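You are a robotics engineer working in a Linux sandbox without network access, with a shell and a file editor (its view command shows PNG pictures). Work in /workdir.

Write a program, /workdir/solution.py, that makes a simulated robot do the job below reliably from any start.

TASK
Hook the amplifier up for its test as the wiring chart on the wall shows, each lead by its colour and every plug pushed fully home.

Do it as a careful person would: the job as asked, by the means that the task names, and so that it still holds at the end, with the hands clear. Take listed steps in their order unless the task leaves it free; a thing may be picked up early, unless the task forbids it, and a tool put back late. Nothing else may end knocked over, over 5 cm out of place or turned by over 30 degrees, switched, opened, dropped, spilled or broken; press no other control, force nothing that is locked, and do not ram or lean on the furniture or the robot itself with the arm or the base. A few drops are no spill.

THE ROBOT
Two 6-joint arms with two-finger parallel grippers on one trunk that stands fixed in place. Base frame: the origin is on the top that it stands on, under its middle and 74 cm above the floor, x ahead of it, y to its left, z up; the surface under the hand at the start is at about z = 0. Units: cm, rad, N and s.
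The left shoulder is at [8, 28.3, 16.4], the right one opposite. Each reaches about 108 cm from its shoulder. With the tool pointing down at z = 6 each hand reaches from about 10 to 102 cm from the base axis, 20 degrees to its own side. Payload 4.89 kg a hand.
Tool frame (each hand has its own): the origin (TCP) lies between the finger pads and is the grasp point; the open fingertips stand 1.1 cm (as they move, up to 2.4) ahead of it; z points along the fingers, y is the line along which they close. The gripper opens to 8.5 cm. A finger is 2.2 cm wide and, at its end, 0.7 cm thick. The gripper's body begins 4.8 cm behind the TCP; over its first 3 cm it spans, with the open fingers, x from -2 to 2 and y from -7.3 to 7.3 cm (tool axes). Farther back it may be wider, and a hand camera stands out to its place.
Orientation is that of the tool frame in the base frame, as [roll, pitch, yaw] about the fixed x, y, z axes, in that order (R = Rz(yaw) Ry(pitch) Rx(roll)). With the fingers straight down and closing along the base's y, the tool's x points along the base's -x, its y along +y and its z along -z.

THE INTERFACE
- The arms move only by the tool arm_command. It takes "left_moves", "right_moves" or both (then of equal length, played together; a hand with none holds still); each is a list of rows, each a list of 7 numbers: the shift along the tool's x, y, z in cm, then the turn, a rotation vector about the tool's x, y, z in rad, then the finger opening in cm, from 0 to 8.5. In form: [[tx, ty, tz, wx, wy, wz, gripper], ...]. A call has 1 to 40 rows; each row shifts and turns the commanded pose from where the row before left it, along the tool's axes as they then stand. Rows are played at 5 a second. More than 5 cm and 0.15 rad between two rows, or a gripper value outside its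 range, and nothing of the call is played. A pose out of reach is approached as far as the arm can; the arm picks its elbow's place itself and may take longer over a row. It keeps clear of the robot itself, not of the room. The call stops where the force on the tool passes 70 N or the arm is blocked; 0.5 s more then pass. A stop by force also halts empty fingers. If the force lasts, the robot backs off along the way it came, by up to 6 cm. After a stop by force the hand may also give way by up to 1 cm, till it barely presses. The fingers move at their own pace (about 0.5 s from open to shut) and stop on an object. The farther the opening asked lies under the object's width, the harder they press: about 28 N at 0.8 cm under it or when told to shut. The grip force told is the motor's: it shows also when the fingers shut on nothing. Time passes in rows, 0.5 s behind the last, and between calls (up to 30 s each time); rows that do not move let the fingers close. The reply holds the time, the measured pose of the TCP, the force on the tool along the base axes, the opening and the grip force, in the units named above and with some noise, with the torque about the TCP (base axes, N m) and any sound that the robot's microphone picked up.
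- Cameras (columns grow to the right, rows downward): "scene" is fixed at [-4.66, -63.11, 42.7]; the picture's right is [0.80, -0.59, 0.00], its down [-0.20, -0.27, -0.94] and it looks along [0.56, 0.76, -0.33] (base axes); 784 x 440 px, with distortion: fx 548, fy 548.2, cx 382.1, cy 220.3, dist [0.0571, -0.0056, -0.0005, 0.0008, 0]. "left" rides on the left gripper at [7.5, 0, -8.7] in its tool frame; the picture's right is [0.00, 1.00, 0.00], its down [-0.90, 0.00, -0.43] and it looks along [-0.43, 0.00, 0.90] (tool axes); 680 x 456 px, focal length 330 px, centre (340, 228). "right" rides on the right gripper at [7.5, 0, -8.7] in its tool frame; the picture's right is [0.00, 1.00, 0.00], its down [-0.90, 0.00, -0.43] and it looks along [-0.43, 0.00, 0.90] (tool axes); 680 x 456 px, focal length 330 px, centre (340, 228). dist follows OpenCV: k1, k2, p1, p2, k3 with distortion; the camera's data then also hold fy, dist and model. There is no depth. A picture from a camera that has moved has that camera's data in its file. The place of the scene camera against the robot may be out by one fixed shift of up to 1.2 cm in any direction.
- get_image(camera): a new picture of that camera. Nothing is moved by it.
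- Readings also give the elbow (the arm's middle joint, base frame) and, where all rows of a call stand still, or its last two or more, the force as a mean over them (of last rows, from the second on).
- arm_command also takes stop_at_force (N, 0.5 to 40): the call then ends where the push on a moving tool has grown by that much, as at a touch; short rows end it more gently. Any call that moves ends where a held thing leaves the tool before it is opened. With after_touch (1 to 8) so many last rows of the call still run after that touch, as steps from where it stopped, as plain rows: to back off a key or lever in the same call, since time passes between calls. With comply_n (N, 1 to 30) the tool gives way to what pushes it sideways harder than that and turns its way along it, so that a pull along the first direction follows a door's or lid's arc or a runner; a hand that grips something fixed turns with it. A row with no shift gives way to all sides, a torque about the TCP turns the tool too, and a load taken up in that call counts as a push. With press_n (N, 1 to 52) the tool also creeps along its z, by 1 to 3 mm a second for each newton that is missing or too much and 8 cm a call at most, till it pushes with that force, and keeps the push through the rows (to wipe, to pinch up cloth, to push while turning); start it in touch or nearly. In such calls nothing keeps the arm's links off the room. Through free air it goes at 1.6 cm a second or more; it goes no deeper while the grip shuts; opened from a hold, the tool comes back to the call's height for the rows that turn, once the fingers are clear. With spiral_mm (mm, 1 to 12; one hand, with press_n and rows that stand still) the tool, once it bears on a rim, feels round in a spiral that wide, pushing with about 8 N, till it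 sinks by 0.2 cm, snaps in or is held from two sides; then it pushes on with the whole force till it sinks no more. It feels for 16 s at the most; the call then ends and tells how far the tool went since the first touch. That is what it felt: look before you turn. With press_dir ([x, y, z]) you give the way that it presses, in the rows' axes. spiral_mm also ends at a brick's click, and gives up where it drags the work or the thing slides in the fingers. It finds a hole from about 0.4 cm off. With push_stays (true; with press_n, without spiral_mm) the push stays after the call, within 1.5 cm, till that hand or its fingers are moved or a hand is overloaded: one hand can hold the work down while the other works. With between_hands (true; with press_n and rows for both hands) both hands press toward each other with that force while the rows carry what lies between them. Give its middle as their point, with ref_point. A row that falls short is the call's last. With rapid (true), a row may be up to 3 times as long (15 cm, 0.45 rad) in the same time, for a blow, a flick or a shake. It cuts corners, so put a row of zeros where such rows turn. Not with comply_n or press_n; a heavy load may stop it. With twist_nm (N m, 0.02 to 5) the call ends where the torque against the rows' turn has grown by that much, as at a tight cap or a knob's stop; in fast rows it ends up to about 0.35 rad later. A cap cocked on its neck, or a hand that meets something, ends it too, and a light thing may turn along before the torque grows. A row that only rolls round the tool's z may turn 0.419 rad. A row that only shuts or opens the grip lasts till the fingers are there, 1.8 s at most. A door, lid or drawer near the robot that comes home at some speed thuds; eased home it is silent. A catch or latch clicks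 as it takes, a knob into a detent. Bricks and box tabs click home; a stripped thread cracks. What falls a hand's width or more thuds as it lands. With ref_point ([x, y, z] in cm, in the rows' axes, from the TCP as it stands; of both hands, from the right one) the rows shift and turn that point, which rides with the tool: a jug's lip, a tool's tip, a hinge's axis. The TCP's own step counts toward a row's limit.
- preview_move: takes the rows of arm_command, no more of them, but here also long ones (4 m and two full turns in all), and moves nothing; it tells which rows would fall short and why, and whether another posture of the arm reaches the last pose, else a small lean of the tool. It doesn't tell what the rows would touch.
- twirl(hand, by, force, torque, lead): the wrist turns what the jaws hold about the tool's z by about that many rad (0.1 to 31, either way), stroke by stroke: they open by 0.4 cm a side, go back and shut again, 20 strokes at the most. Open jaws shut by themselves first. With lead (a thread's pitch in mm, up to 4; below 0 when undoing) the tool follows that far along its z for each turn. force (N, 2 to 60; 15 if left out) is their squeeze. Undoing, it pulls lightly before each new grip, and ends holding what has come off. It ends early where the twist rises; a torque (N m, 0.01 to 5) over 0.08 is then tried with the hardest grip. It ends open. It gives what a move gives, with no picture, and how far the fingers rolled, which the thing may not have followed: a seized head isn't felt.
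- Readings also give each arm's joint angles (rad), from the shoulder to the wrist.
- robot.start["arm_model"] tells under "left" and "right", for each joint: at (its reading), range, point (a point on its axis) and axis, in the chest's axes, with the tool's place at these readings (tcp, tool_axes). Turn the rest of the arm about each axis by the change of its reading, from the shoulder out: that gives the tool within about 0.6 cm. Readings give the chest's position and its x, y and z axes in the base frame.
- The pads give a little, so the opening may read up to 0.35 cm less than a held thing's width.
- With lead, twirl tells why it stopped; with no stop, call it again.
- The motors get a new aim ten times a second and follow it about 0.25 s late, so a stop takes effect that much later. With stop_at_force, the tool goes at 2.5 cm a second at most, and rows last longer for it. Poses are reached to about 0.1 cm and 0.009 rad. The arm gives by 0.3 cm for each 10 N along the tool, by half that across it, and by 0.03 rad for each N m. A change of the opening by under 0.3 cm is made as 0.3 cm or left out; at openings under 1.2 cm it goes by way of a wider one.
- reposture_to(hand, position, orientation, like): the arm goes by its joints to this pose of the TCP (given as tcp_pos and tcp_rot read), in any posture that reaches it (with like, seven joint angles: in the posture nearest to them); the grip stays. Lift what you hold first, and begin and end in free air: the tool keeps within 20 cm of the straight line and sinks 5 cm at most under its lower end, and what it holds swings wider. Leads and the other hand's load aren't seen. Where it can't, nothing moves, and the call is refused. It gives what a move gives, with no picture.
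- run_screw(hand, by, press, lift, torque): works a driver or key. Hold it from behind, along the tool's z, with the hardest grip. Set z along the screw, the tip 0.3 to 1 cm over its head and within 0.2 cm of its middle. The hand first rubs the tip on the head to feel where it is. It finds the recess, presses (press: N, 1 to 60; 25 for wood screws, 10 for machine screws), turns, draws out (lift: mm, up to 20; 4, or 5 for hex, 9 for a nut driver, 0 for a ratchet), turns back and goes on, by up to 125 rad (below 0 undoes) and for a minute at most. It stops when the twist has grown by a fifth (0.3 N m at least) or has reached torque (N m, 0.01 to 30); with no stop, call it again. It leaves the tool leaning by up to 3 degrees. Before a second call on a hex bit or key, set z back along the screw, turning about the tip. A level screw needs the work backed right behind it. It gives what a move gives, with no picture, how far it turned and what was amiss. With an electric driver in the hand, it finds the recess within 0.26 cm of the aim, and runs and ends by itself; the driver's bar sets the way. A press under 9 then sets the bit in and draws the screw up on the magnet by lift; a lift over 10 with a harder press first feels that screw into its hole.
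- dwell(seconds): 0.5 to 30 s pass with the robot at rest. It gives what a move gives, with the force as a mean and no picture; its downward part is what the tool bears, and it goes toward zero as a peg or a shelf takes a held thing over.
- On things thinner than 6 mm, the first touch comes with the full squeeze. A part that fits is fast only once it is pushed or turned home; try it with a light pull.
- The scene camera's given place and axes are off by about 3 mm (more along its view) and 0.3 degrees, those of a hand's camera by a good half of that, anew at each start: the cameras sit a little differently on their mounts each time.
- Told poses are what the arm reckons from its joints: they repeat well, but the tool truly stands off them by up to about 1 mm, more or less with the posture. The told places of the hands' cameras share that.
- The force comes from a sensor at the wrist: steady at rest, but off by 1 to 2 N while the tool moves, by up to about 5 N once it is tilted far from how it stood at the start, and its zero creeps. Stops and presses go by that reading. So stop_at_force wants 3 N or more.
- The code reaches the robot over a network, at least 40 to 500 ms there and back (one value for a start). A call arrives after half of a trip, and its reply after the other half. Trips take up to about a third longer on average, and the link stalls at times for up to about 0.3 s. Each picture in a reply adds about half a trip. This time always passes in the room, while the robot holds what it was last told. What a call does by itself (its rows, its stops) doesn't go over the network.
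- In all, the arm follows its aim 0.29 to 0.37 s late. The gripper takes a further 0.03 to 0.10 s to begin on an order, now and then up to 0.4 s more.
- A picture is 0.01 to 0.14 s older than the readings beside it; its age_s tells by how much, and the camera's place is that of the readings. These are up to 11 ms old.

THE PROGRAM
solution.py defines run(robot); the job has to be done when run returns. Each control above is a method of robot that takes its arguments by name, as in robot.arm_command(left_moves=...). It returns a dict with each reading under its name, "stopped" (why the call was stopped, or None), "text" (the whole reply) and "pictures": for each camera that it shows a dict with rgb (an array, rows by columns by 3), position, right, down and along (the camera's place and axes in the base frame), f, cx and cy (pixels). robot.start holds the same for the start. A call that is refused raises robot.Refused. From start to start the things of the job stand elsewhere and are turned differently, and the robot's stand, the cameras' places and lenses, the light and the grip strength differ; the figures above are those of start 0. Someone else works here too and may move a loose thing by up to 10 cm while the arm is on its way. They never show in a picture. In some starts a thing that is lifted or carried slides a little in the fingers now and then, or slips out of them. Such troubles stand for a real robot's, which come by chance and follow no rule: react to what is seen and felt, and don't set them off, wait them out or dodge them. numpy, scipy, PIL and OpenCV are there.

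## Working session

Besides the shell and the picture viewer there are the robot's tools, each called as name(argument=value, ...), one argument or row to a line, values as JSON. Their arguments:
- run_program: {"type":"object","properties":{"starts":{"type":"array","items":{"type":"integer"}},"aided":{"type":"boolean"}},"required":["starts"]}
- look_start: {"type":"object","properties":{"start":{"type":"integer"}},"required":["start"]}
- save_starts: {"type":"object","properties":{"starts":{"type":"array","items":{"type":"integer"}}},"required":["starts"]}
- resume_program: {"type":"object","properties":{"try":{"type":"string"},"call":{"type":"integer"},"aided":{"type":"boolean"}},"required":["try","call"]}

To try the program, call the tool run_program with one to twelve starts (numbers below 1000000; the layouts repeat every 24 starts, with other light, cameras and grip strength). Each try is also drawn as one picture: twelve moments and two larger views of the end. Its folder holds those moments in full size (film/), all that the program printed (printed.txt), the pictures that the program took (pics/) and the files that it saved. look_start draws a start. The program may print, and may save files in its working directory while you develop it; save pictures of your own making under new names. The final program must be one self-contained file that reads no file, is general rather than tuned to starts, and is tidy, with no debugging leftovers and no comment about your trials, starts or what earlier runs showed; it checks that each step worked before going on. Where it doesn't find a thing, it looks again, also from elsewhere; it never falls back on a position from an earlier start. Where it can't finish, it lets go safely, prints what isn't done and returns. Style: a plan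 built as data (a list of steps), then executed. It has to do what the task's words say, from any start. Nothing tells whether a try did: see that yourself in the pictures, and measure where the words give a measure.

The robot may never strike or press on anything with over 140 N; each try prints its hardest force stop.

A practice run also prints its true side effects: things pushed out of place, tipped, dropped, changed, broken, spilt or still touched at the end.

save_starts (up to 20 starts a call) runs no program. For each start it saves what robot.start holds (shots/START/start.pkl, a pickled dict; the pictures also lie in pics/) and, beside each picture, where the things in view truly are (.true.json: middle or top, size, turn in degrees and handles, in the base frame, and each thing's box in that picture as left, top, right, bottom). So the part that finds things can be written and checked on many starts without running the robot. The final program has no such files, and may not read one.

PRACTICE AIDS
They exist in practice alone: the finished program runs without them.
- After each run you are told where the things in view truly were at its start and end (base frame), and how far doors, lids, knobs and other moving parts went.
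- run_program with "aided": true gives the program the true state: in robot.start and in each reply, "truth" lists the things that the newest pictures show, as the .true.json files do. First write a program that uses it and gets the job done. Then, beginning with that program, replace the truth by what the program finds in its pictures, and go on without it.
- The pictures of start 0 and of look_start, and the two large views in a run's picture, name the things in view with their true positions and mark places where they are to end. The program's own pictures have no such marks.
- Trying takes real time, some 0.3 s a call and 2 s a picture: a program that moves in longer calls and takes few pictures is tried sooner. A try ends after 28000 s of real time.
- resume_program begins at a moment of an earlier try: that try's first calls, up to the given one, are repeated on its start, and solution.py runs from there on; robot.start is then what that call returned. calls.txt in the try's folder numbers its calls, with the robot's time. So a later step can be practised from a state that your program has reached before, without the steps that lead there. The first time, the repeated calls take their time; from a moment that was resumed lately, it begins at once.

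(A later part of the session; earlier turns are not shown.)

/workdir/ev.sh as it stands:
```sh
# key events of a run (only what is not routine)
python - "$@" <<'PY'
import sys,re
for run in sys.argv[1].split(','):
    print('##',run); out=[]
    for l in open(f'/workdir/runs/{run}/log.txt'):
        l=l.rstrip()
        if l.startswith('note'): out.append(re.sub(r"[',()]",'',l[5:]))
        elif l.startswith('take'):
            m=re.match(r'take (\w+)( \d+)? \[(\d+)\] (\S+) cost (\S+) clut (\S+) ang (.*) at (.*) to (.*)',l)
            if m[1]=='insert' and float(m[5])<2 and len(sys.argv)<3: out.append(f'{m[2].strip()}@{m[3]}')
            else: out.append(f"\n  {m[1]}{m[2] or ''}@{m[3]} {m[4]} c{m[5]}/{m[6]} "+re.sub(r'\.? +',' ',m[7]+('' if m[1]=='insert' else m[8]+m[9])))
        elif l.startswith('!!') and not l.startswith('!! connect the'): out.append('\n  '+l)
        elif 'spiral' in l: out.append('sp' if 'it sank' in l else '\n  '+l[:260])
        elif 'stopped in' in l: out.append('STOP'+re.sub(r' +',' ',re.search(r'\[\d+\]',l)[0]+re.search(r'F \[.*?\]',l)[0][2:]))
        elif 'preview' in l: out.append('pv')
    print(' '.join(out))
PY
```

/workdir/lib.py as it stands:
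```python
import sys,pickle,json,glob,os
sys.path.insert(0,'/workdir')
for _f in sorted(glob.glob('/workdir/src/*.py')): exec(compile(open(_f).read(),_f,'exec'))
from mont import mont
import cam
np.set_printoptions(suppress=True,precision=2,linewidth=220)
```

run_program(
  starts=[39,38,4,6,8,9,10,11],
)

```text
start 39: the program ran to its end; ended at 1926 s after 688 calls; force stops 0; side effects: none; picture: runs/018_start39/film.png
truly, at the start (base frame, cm): blue patch lead middle [24.0, 29.2, 0.3]; blue plug middle [35.9, 32.0, 0.8], turned 92.0 degrees; blue plug middle [36.0, 27.2, 0.8], turned 92.0 degrees; white patch lead middle [25.3, 43.9, 0.3]; white plug middle [35.1, 49.6, 0.6], turned 108.0 degrees; white plug middle [36.6, 45.1, 0.6], turned 108.0 degrees; red patch lead middle [23.4, 11.9, 0.4]; red plug middle [34.2, 13.6, 0.6], turned 86.0 degrees; red plug middle [34.8, 9.1, 0.6], turned 86.0 degrees; black patch lead middle [26.7, 18.9, 0.4]; black plug middle [37.5, 22.0, 0.6], turned 94.0 degrees; black plug middle [37.8, 17.3, 0.6], turned 94.0 degrees; yellow patch lead middle [23.2, -24.2, 0.3]; yellow plug middle [31.1, -15.9, 0.6], turned 124.0 degrees; yellow plug middle [33.8, -19.9, 0.6], turned 124.0 degrees; green patch lead middle [19.9, -7.0, 0.3]
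truly, at the end (base frame, cm): blue patch lead middle [31.0, 37.5, 2.3]; blue plug middle [42.0, 47.7, 4.0], turned 90.0 degrees; blue plug middle [42.0, 27.5, 4.0], turned 90.0 degrees; white patch lead middle [30.6, 31.2, 2.0]; white plug middle [41.2, 39.3, 4.0], turned 90.0 degrees; white plug middle [41.2, 22.7, 4.0], turned 89.0 degrees; red patch lead middle [36.0, 20.3, 3.7]; red plug middle [41.2, 34.3, 4.0], turned 90.0 degrees; red plug middle [41.2, 17.9, 4.0], turned 90.0 degrees; black patch lead middle [35.4, 7.9, 3.3]; black plug middle [40.9, 13.1, 3.9], turned 75.0 degrees; black plug middle [40.9, -3.8, 4.0], turned 88.0 degrees; yellow patch lead middle [31.2, -2.3, 1.9]; yellow plug middle [41.2, 8.3, 4.0], turned 91.0 degrees; yellow plug middle [41.0, -12.9, 4.0], turned 89.0 degrees; green patch lead middle [32.1, -9.2, 2.2]
connect black - something is in the fingers' way
connect black - a black plug is not where it was
connect black - the lead is caught
All six leads are connected and every plug is home.
real 1850

start 38: the program ran to its end; ended at 1112 s after 450 calls; force stops 0; side effects: none; picture: runs/018_start38/film.png
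truly, at the start (base frame, cm): blue patch lead middle [26.1, 37.2, 0.3]; blue plug middle [38.1, 34.8, 0.8], turned 67.0 degrees; blue plug middle [36.2, 30.4, 0.8], turned 67.0 degrees; white patch lead middle [30.2, 50.5, 1.8]; white plug middle [40.0, 48.9, 0.6], turned 64.0 degrees; white plug middle [37.9, 44.5, 0.6], turned 64.0 degrees; red patch lead middle [27.0, 5.0, 0.3]; red plug middle [38.3, 6.8, 0.6], turned 87.0 degrees; red plug middle [38.0, 2.0, 0.6], turned 87.0 degrees; black patch lead middle [25.3, 22.6, 0.3]; black plug middle [36.3, 20.4, 0.6], turned 66.0 degrees; black plug middle [34.3, 16.1, 0.6], turned 66.0 degrees; yellow patch lead middle [29.9, -15.3, 0.3]; yellow plug middle [41.3, -15.2, 0.6], turned 78.0 degrees; yellow plug middle [40.3, -19.9, 0.6], turned 78.0 degrees; green patch lead middle [27.2, -6.4, 0.3]
truly, at the end (base frame, cm): blue patch lead middle [36.1, 37.7, 2.0]; blue plug middle [47.0, 27.5, 4.0], turned 90.0 degrees; white patch lead middle [39.1, 32.1, 3.3]; white plug middle [46.2, 22.7, 4.0], turned 89.0 degrees; red patch lead middle [35.7, 25.1, 2.0]; red plug middle [46.2, 17.9, 4.0], turned 90.0 degrees; black patch lead middle [35.7, 5.0, 2.0]; black plug middle [46.0, 13.1, 4.0], turned 91.0 degrees; black plug middle [46.0, -3.9, 4.0], turned 90.0 degrees; yellow patch lead middle [36.2, -2.4, 2.1]; yellow plug middle [46.2, 8.3, 4.0], turned 90.0 degrees; yellow plug middle [46.2, -12.9, 4.0], turned 90.0 degrees; green patch lead middle [37.2, -9.2, 2.2]; green plug middle [47.0, 3.5, 4.0], turned 90.0 degrees; green plug middle [47.0, -22.3, 4.0], turned 90.0 degrees; rocker block middle [41.4, -38.0, 1.0], turned -94.0 degrees
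connect red - a red plug is not where it was
All six leads are connected and every plug is home.
real 1183

start 4: the program ran to its end; ended at 985 s after 413 calls; force stops 0; side effects: none; picture: runs/018_start4/film.png
truly, at the start (base frame, cm): blue patch lead middle [26.7, 38.5, 0.3]; blue plug middle [38.9, 39.0, 0.8], turned 81.0 degrees; blue plug middle [38.1, 34.3, 0.8], turned 81.0 degrees; white patch lead middle [25.9, 55.3, 0.3]; white plug middle [37.4, 52.8, 0.6], turned 55.0 degrees; white plug middle [34.7, 48.9, 0.6], turned 55.0 degrees; red patch lead middle [29.6, 17.0, 0.5]; red plug middle [41.1, 16.4, 0.6], turned 71.0 degrees; red plug middle [39.5, 11.9, 0.6], turned 71.0 degrees; black patch lead middle [22.9, 24.1, 0.3]; black plug middle [34.1, 25.3, 0.6], turned 84.0 degrees; black plug middle [33.5, 20.5, 0.6], turned 84.0 degrees; yellow patch lead middle [19.7, -9.8, 0.3]; yellow plug middle [31.1, -8.8, 0.6], turned 83.0 degrees; yellow plug middle [30.6, -13.5, 0.6], turned 83.0 degrees; green patch lead middle [24.4, 8.4, 0.3]
truly, at the end (base frame, cm): blue patch lead middle [36.4, 41.2, 2.0]; blue plug middle [47.0, 52.7, 4.0], turned 90.0 degrees; blue plug middle [47.0, 32.5, 4.0], turned 90.0 degrees; white patch lead middle [37.8, 38.5, 3.3]; white plug middle [46.2, 44.3, 4.0], turned 90.0 degrees; white plug middle [46.2, 27.7, 4.0], turned 90.0 degrees; red patch lead middle [37.8, 27.5, 4.2]; red plug middle [46.2, 39.3, 4.0], turned 91.0 degrees; red plug middle [46.2, 22.9, 4.0], turned 91.0 degrees; black patch lead middle [35.7, 10.2, 1.9]; black plug middle [46.0, 18.1, 4.0], turned 90.0 degrees; black plug middle [46.0, 1.1, 3.9], turned 89.0 degrees; yellow patch lead middle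 [36.2, 2.8, 2.1]; yellow plug middle [46.2, 13.3, 4.0], turned 90.0 degrees; yellow plug middle [46.2, -7.9, 3.9], turned 90.0 degrees; green patch lead middle [37.2, -4.4, 1.9]
connect blue - a blue plug is not where it was
All six leads are connected and every plug is home.
real 1051

start 6: the program ran to its end; ended at 1075 s after 499 calls; force stops 0; side effects: none; picture: runs/018_start6/film.png
truly, at the start (base frame, cm): blue patch lead middle [28.0, 38.0, 0.3]; blue plug middle [39.4, 42.3, 0.8], turned 99.0 degrees; blue plug middle [40.1, 37.5, 0.8], turned 99.0 degrees; white patch lead middle [28.2, 52.0, 0.3]; white plug middle [39.6, 52.5, 0.6], turned 80.0 degrees; white plug middle [38.8, 47.7, 0.6], turned 80.0 degrees; red patch lead middle [23.6, 8.2, 0.3]; red plug middle [33.8, 13.3, 0.6], turned 104.0 degrees; red plug middle [35.0, 8.7, 0.6], turned 104.0 degrees; black patch lead middle [31.0, 19.2, 0.3]; black plug middle [39.6, 26.4, 0.6], turned 118.0 degrees; black plug middle [41.8, 22.1, 0.6], turned 118.0 degrees; yellow patch lead middle [24.6, -9.3, 0.3]; yellow plug middle [36.0, -8.9, 0.6], turned 80.0 degrees; yellow plug middle [35.1, -13.7, 0.6], turned 80.0 degrees; green patch lead middle [23.1, -0.4, 0.3]
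truly, at the end (base frame, cm): blue patch lead middle [36.0, 42.5, 2.1]; blue plug middle [47.0, 52.7, 4.0], turned 90.0 degrees; blue plug middle [47.0, 32.5, 4.0], turned 90.0 degrees; white patch lead middle [35.7, 36.2, 1.9]; white plug middle [46.2, 44.3, 4.0], turned 90.0 degrees; white plug middle [46.2, 27.7, 4.0], turned 90.0 degrees; red patch lead middle [35.7, 30.3, 2.1]; red plug middle [46.2, 39.3, 4.0], turned 90.0 degrees; red plug middle [46.2, 22.9, 4.0], turned 91.0 degrees; black patch lead middle [37.8, 13.7, 2.7]; black plug middle [46.0, 18.1, 4.0], turned 90.0 degrees; black plug middle [46.0, 1.1, 4.0], turned 89.0 degrees; yellow patch lead middle [36.7, 1.3, 2.2]; yellow plug middle [46.2, 13.3, 4.0], turned 90.0 degrees; yellow plug middle [46.2, -7.9, 4.0], turned 90.0 degrees; green patch lead middle [37.4, -3.4, 2.3]
All six leads are connected and every plug is home.
real 1152

start 8: the program ran to its end; ended at 3758 s after 1262 calls; force stops 0; side effects: none; picture: runs/018_start8/film.png
truly, at the start (base frame, cm): blue patch lead middle [29.2, 31.2, 0.5]; blue plug middle [41.1, 34.3, 0.8], turned 99.0 degrees; blue plug middle [41.1, 29.4, 0.7], turned 90.0 degrees; white patch lead middle [26.9, 33.8, 0.4]; white plug middle [35.9, 42.2, 0.6], turned 125.0 degrees; white plug middle [37.3, 36.4, 0.6], turned 119.0 degrees; red patch lead middle [24.5, 12.3, 0.3]; red plug middle [35.9, 11.4, 0.6], turned 73.0 degrees; red plug middle [34.5, 6.8, 0.6], turned 73.0 degrees; black patch lead middle [30.3, 24.3, 0.3]; black plug middle [41.3, 22.4, 0.6], turned 70.0 degrees; black plug middle [39.5, 18.1, 0.6], turned 68.0 degrees; yellow patch lead middle [21.7, -15.1, 0.3]; yellow plug middle [32.3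, -10.9, 0.6], turned 100.0 degrees; yellow plug middle [33.1, -15.6, 0.6], turned 100.0 degrees; green patch lead middle [26.9, -4.5, 0.3]
truly, at the end (base frame, cm): blue patch lead middle [37.5, 34.5, 3.0]; blue plug middle [47.0, 27.5, 4.0], turned 91.0 degrees; white patch lead middle [35.8, 31.8, 2.2]; white plug middle [46.2, 22.7, 4.0], turned 89.0 degrees; red patch lead middle [36.6, 23.6, 2.8]; red plug middle [46.1, 17.9, 4.0], turned 90.0 degrees; black patch lead middle [39.6, 12.2, 2.8]; black plug middle [45.6, 24.4, 1.3], turned 166.0 degrees; black plug middle [46.0, -3.9, 4.0], turned 90.0 degrees; yellow patch lead middle [36.3, -2.3, 1.8]; yellow plug middle [46.2, 8.3, 4.0], turned 91.0 degrees; yellow plug middle [46.2, -12.9, 4.0], turned 90.0 degrees; green patch lead middle [37.1, -9.2, 2.2]; green plug middle [47.0, 3.5, 4.0], turned 90.0 degrees; green plug middle [47.0, -22.3, 4.0], turned 90.0 degrees; rocker block middle [41.4, -38.0, 1.0], turned -94.0 degrees
connect black - a black plug is not where it was
connect black - a black plug is not where it was
connect black - a black plug is not where it was
connect black - a black plug is not where it was
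connect black - a black plug is not where it was
connect black - a black plug was not found
connect black - a black plug was not found
connect black - a black plug was not found
connect black - a black plug was not found
connect black - a black plug was not found
connect black - a black plug was not found
connect black - a black plug was not found
connect black - a black plug was not found
connect black - a black plug was not found
connect black - a black plug was not found
connect black - a black plug is not where it was
connect black - a black plug was not found
connect black - a black plug was not found
connect black - a black plug was not found
connect black - a black plug was not found
Not done: no plug is fully home in DC IN
real 2677

start 9: the program ran to its end; ended at 2671 s after 971 calls; force stops 0; side effects: none; picture: runs/018_start9/film.png
truly, at the start (base frame, cm): blue patch lead middle [25.2, 37.1, 0.3]; blue plug middle [37.3, 38.8, 0.8], turned 87.0 degrees; blue plug middle [37.0, 34.1, 0.8], turned 87.0 degrees; white patch lead middle [21.0, 60.0, 0.3]; white plug middle [32.5, 58.8, 0.6], turned 68.0 degrees; white plug middle [30.7, 54.3, 0.6], turned 68.0 degrees; red patch lead middle [24.8, 14.3, 0.3]; red plug middle [35.6, 17.3, 0.6], turned 99.0 degrees; red plug middle [36.3, 12.6, 0.6], turned 99.0 degrees; black patch lead middle [23.8, 24.5, 0.3]; black plug middle [33.8, 29.5, 0.6], turned 104.0 degrees; black plug middle [35.0, 24.9, 0.6], turned 104.0 degrees; yellow patch lead middle [26.3, -8.6, 0.3]; yellow plug middle [37.6, -6.6, 0.6], turned 88.0 degrees; yellow plug middle [37.4, -11.4, 0.6], turned 88.0 degrees; green patch lead middle [14.5, 7.8, 0.3]
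truly, at the end (base frame, cm): blue patch lead middle [31.1, 47.5, 2.0]; blue plug middle [42.0, 57.7, 4.0], turned 90.0 degrees; blue plug middle [42.0, 37.5, 4.0], turned 90.0 degrees; white patch lead middle [30.6, 40.7, 1.9]; white plug middle [41.2, 49.3, 4.0], turned 90.0 degrees; white plug middle [41.2, 32.7, 4.0], turned 90.0 degrees; red patch lead middle [36.3, 27.3, 3.1]; red plug middle [41.2, 44.3, 4.0], turned 91.0 degrees; red plug middle [43.0, 10.4, 0.8], turned 81.0 degrees; black patch lead middle [30.7, 14.9, 1.7]; black plug middle [40.8, 23.1, 3.9], turned 90.0 degrees; black plug middle [41.0, 6.1, 4.0], turned 90.0 degrees; yellow patch lead middle [31.2, 7.6, 2.1]; yellow plug middle [41.2, 18.3, 4.0], turned 90.0 degrees; yellow plug middle [41.2, -2.9, 4.0], turned 90.0 degrees; green patch lead middle [32.2, 0.8, 2.1]
connect red - a red plug is not where it was
connect red - the fingers did not shut on the plug alone
connect red - the fingers did not shut on the plug alone
connect red - the fingers did not shut on the plug alone
connect red - the fingers did not shut on the plug alone
connect red - a red plug is not where it was
connect red - a red plug is not where it was
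connect red - a red plug is out of reach
connect red - a red plug is not where it was
connect red - a red plug is not where it was
connect red - a red plug is out of reach
connect red - a red plug is out of reach
connect red - a red plug is out of reach
connect red - a red plug is out of reach
connect red - a red plug is out of reach
connect red - a red plug is out of reach
connect red - a red plug is out of reach
connect red - a red plug is out of reach
connect red - a red plug is out of reach
connect red - a red plug is out of reach
Not done: no plug is fully home in IN R
real 2183

start 10: the program ran to its end; ended at 1169 s after 481 calls; force stops 0; side effects: none; picture: runs/018_start10/film.png
truly, at the start (base frame, cm): blue patch lead middle [24.9, 38.7, 0.3]; blue plug middle [36.8, 41.0, 0.8], turned 89.0 degrees; blue plug middle [36.8, 36.2, 0.8], turned 89.0 degrees; white patch lead middle [21.1, 52.9, 0.3]; white plug middle [32.1, 49.7, 0.6], turned 61.0 degrees; white plug middle [29.7, 45.5, 0.6], turned 61.0 degrees; red patch lead middle [31.1, 16.2, 0.3]; red plug middle [42.3, 18.5, 0.6], turned 90.0 degrees; red plug middle [42.3, 13.7, 0.6], turned 90.0 degrees; black patch lead middle [27.5, 25.0, 0.3]; black plug middle [37.6, 29.8, 0.6], turned 103.0 degrees; black plug middle [38.7, 25.2, 0.6], turned 103.0 degrees; yellow patch lead middle [31.2, -18.1, 0.3]; yellow plug middle [40.7, -11.7, 0.6], turned 111.0 degrees; yellow plug middle [42.5, -16.2, 0.6], turned 111.0 degrees; green patch lead middle [24.5, 4.0, 0.3]
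truly, at the end (base frame, cm): blue patch lead middle [36.2, 41.8, 1.9]; blue plug middle [47.0, 52.7, 4.0], turned 90.0 degrees; blue plug middle [47.0, 32.5, 4.0], turned 90.0 degrees; white patch lead middle [36.6, 39.1, 2.3]; white plug middle [46.1, 44.3, 4.0], turned 90.0 degrees; white plug middle [46.2, 27.7, 4.0], turned 90.0 degrees; red patch lead middle [35.8, 30.3, 2.0]; red plug middle [46.2, 39.3, 4.0], turned 91.0 degrees; red plug middle [46.2, 22.9, 4.0], turned 90.0 degrees; black patch lead middle [37.8, 13.7, 2.5]; black plug middle [45.8, 18.2, 4.0], turned 88.0 degrees; black plug middle [46.0, 1.1, 4.0], turned 89.0 degrees; yellow patch lead middle [36.3, 2.7, 2.0]; yellow plug middle [46.2, 13.3, 4.0], turned 90.0 degrees; yellow plug middle [46.2, -7.9, 4.0], turned 90.0 degrees; green patch lead middle [37.2, -4.1, 1.9]
connect blue - a blue plug is not where it was
All six leads are connected and every plug is home.
real 1229

start 11: the program ran to its end; ended at 1200 s after 437 calls; force stops 0; side effects: none; picture: runs/018_start11/film.png
truly, at the start (base frame, cm): blue patch lead middle [23.9, 37.9, 0.3]; blue plug middle [37.7, 39.7, 0.8], turned 94.0 degrees; blue plug middle [33.7, 34.0, 0.8], turned 87.0 degrees; white patch lead middle [24.3, 48.7, 0.3]; white plug middle [35.6, 49.7, 0.6], turned 83.0 degrees; white plug middle [35.1, 44.9, 0.6], turned 83.0 degrees; red patch lead middle [30.4, 9.5, 0.3]; red plug middle [39.4, 16.3, 0.6], turned 117.0 degrees; red plug middle [41.6, 12.1, 0.6], turned 114.0 degrees; black patch lead middle [28.5, 27.8, 0.3]; black plug middle [39.2, 30.8, 0.6], turned 99.0 degrees; black plug middle [39.6, 26.2, 0.6], turned 91.0 degrees; yellow patch lead middle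 [30.1, -4.1, 0.5]; yellow plug middle [41.2, -6.7, 0.6], turned 69.0 degrees; yellow plug middle [39.5, -10.3, 0.6], turned 65.0 degrees; green patch lead middle [29.2, -0.1, 0.3]
truly, at the end (base frame, cm): blue patch lead middle [36.2, 41.6, 1.9]; blue plug middle [47.0, 32.5, 4.0], turned 90.0 degrees; white patch lead middle [36.6, 38.8, 2.2]; white plug middle [46.2, 27.7, 4.0], turned 89.0 degrees; red patch lead middle [35.7, 30.4, 2.0]; red plug middle [46.2, 22.9, 4.0], turned 90.0 degrees; black patch lead middle [38.0, 13.8, 2.9]; black plug middle [45.8, 18.1, 4.0], turned 89.0 degrees; black plug middle [46.0, 1.1, 4.0], turned 89.0 degrees; yellow patch lead middle [36.7, 1.3, 2.2]; yellow plug middle [46.2, 13.3, 4.0], turned 90.0 degrees; yellow plug middle [46.2, -7.9, 4.0], turned 90.0 degrees; green patch lead middle [37.3, -3.4, 2.6]; green plug middle [47.0, 8.5, 4.0], turned 90.0 degrees; green plug middle [47.0, -17.3, 4.0], turned 90.0 degrees; rocker block middle [41.4, -33.0, 1.0], turned -94.0 degrees
All six leads are connected and every plug is home.
real 1227
```

```bash
cd /workdir; sh ev.sh 018_start39,018_start8,018_start9 | cut -c1-330 | awk '!(/!! (connect|close_look)/ && seen[$0]++>1)'; for s in 39 9 10 11; do echo "# $s"; grep "^gap" runs/018_start$s/log.txt | head -12 | awk '{printf "%s:%.2f ", $2,$3}'; echo; grep "^prof black" runs/018_start$s/log.txt | cut -c1-200; done
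```

```text
## 018_start39
order red yellow green black white blue 
  aside@47 blue(36.4,32.1,1;0.85) c2.8/0.00 [1 5 0.][34.4 32.1][35.8 30.7] 
  aside@61 black(39.3,17.6,4;0.78) c4.2/0.00 [4 5 0.][37.3 17.5][29.8 17.5] 2@76 sp 5@99 sp 7@131 sp 10@156 sp 8@183 sp 11@207 sp 9@267 STOP[271][0.1, -0.1, 2.4] 
  !! insert something is in the fingers' way 
  !! connect something is in the fingers' way 
  aside@315 black(37.4,23.3,-45;0.55) c3.0/0.08 [-45 5 0.][36.2 24.5][36.1 21.6] 9@329 sp 
  !! close_look a black plug is not where it was 
  !! connect a black plug is not where it was 
  aside@378 black(37.9,25.4,77;0.64) c12.2/1.20 [66 15 -4.][37.2 23.5][32.7 24 ] STOP[384][-1.5, 1.2, 8.2] STOP[387][2.1, 5.2, -1.9] giveway 387 STOP[388][-0.2, -1.7, 0.8] STOP[389][1.9, 4.4, -4.6] STOP[391][2.4, 5.7, -5.6] giveway 391 STOP[392][-0.1, -2.6, -0.2] STOP[395][2.5, 6.4, -3.8] giveway 395 STOP[396][0.2, -2.2, 0.2] 
  !! carry the lead is caught 
  !! move_aside the lead is caught 6@405 STOP[409][1.0, 1.9, 4.6] sp 
  insert 4@438 white(37.8,45.6,19;0.83) c2.4/0.03 [42 15 4.] sp 
  insert 1@460 white(35.6,49.8,64;0.81) c2.8/0.01 [75 19 0.] 
  drag@522 blue(37.4,30.6,-6;0.68) c8.2/1.46 [-7 0 0.][32 31.1][27.3 27.4] 
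  drag@557 blue(34.9,25.9,6;0.72) c4.0/1.43 [ 22 -11 0.][24.2 24.1][20 13.9] 
  insert 0@572 blue(32.1,27.4,25;0.80) c3.9/0.37 [60 10 -4.] press 0 
  drag@629 blue(34.7,21.2,-69;0.53) c2.4/1.59 [-59 0 0.][31.8 28.1][30.9 35 ] 3@641 sp inspect missing []
## 018_start8
order blue red yellow green black white 0@47 sp 3@76 
  aside@112 black(40.9,17.4,-36;0.78) c0.4/0.00 [-36 5 0.][39.2 18.5][39 14.7] 
  aside@126 black(45.2,18.4,-47;0.78) c0.7/0.00 [-24 10 0.][43.6 19.8][42.8 21.5] 2@140 5@161 sp 7@194 sp 10@217 8@247 11@273 9@339 sp 
  !! close_look a black plug is not where it was 
  !! connect a black plug is not where it was 
  !! connect a black plug is not where it was 4@496 
  drag@517 white(38.2,44.2,42;0.82) c4.3/0.60 [39 0 0.][31.9 38.6][30.9 26.6] 1@531 sp inspect missing [6] 
  !! connect a black plug was not found 
  !! connect a black plug was not found 
  !! connect a black plug was not found inspect missing [6] 
  !! connect a black plug was not found inspect missing [6] 
  !! connect a black plug was not found inspect missing [6]
## 018_start9
order black white blue red green yellow 9@50 6@72 sp 
  aside@99 blue(37.5,33.9,-4;0.85) c0.5/0.00 [-4 5 0.][35.5 34 ][35.9 29.1] 4@113 1@135 sp 0@167 sp 
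  drag@193 blue(38.4,30.7,-59;0.70) c2.4/0.77 [-49 0 0.][34.3 36.9][31.8 44.5] 3@204 sp 2@239 sp 
  !! close_look a red plug is not where it was 
  !! connect a red plug is not where it was 
  drag@304 red(35.2,21.3,-86;0.21) c1.7/0.96 [-89 0 0.][34.9 26.8][34.9 29.8] STOP[310][1.4, -5.0, -0.9] 
  insert 5@315 red(35.4,21.8,-88;0.22) c2.1/0.00 [-76 10 0.] 
  !! insert the fingers did not shut on the plug alone 
  drag@328 red(42.3,10.1,-31;0.21) c2.7/0.06 [-35 11 0.][37.7 13.7][32.8 18.8] 
  !! move_aside the fingers did not shut on the plug alone 
  drag@339 red(42.3,10.2,-31;0.18) c3.2/0.06 [-41 11 0.][37.1 15.7][30.2 19.7] 
  !! move_aside the fingers did not shut on the plug alone 
  drag@353 red(35.2,21.7,-90;0.22) c1.8/0.89 [89 0 0.][35.2 27.1][35.3 30.1] STOP[359][0.9, -5.1, -1.3] 
  drag@364 red(35.4,21.8,-90;0.22) c2.7/0.02 [72 11 0.][35.3 27.8][35.3 30.8] STOP[370][1.6, -4.4, 0.4] 
  drag@378 red(35.8,21.3,-85;0.20) c2.7/1.06 [-76 11 0.][35.4 27.3][32 30.9] STOP[385][1.1, -4.2, -2.0] 
  drag@393 red(35.2,20.3,-87;0.18) c2.3/1.05 [86 0 0.][35 26.8][35.3 30.8] STOP[399][1.4, -5.4, -1.2] 
  insert 5@407 red(36.5,37.3,-96;0.18) c2.2/0.13 [-96 5 9.] 
  !! insert the fingers did not shut on the plug alone 
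  aside@426 yellow(38.8,-11.5,-2;0.81) c0.4/0.00 [-2 5 0.][ 36.8 -11.4][ 36.9 -15.6] 8@440 sp 11@470 sp 7@504 sp 10@531 sp inspect missing [5] 
  !! close_look a red plug is not where it was 
  !! connect a red plug is not where it was 
  drag@667 red(42.2,10.1,-33;0.22) c8.3/0.25 [-85 0 0.][34.6 25.9][33.6 37.8] STOP[673][1.0, -4.1, -0.8] 
  !! connect a red plug is out of reach 
  drag@729 red(42.2,10.0,-32;0.25) c8.2/0.24 [-85 0 0.][34.5 25.8][33.5 37.7] STOP[735][0.3, -4.5, -0.7] 
  !! connect a red plug is not where it was inspect missing [5] 
  !! connect a red plug is out of reach 
  !! connect a red plug is out of reach inspect missing [5] 
  !! connect a red plug is out of reach inspect missing [5]
# 39
blue:-0.08 white:-0.08 red:-0.16 blue:-0.08 white:-0.08 red:-0.20 black:-0.16 yellow:-0.16 green:-0.12 black:-0.08 yellow:0.12 green:-0.08 
prof black -0.47:8:2,2 -0.46:13:3,3 -0.40:16:1,1 -0.06:14*:3,0 -0.03:17:3,2 -0.03:11:2,0 tilt 0.16 0.01
prof black -0.25:7:-0,2 -0.21:14:1,3 -0.09:15:-1,0 0.04:15:-1,0 0.21:18*:0,2 0.21:22:1,2 0.17:12:-2,0 tilt 0.16 0.02
# 9
blue:-0.08 white:-0.04 red:-0.12 blue:-0.08 white:-0.04 red:0.00 black:-0.04 yellow:-0.36 green:-0.08 black:-0.08 yellow:-0.00 green:-0.08 
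prof black -0.36:8:2,0 -0.22:12:3,0 -0.12:15:2,1 0.05:13:1,1 0.29:14*:2,2 0.32:19:-0,1 0.29:6:-0,-2 tilt 0.16 0.02
prof black -0.10:7:0,2 -0.12:2:1,-1 tilt 0.15 0.01
# 10
blue:-0.12 white:0.08 red:-0.16 blue:-0.08 white:-0.00 red:-0.12 black:-0.08 yellow:-0.16 green:-0.12 black:-0.16 yellow:-0.04 green:-0.08 
prof black -0.37:7:1,3 -0.29:10:1,2 -0.13:10:0,2 0.09:10*:-0,1 0.16:14:2,2 0.15:5:0,0 tilt 0.17 0.01
prof black -0.20:7:-1,2 -0.21:1:-2,0 tilt 0.17 0.01
# 11
blue:-0.12 white:-0.08 red:-0.00 blue:-0.04 white:-0.04 red:-0.12 black:-0.04 yellow:-0.16 green:-0.08 black:-0.08 yellow:-0.04 green:-0.08 
prof black -0.42:7:1,1 -0.41:12:3,3 -0.34:15:1,2 -0.04:11*:0,0 0.08:14:-0,-2 0.07:6:0,-2 tilt 0.16 0.02
prof black -0.21:7:-2,1 -0.22:1:-3,-3 tilt 0.16 0.01
```

```bash
cd /workdir; grep "^prof yellow" runs/018_start39/log.txt | cut -c1-200; python look.py 018_start9:239,262,328,-1 018_start8:339,370,-2,-1 018_start39:-1 -c 3
```

```text
prof yellow -0.39:5:-0,1 -0.35:10:-0,2 -0.27:14:1,1 -0.20:18:-0,1 -0.02:20:1,2 0.14:18*:-2,-2 0.25:22:0,1 0.23:10:3,0 tilt 0.16 0.02
prof yellow -0.13:8:1,1 -0.14:4:2,-1 tilt 0.15 0.01
```

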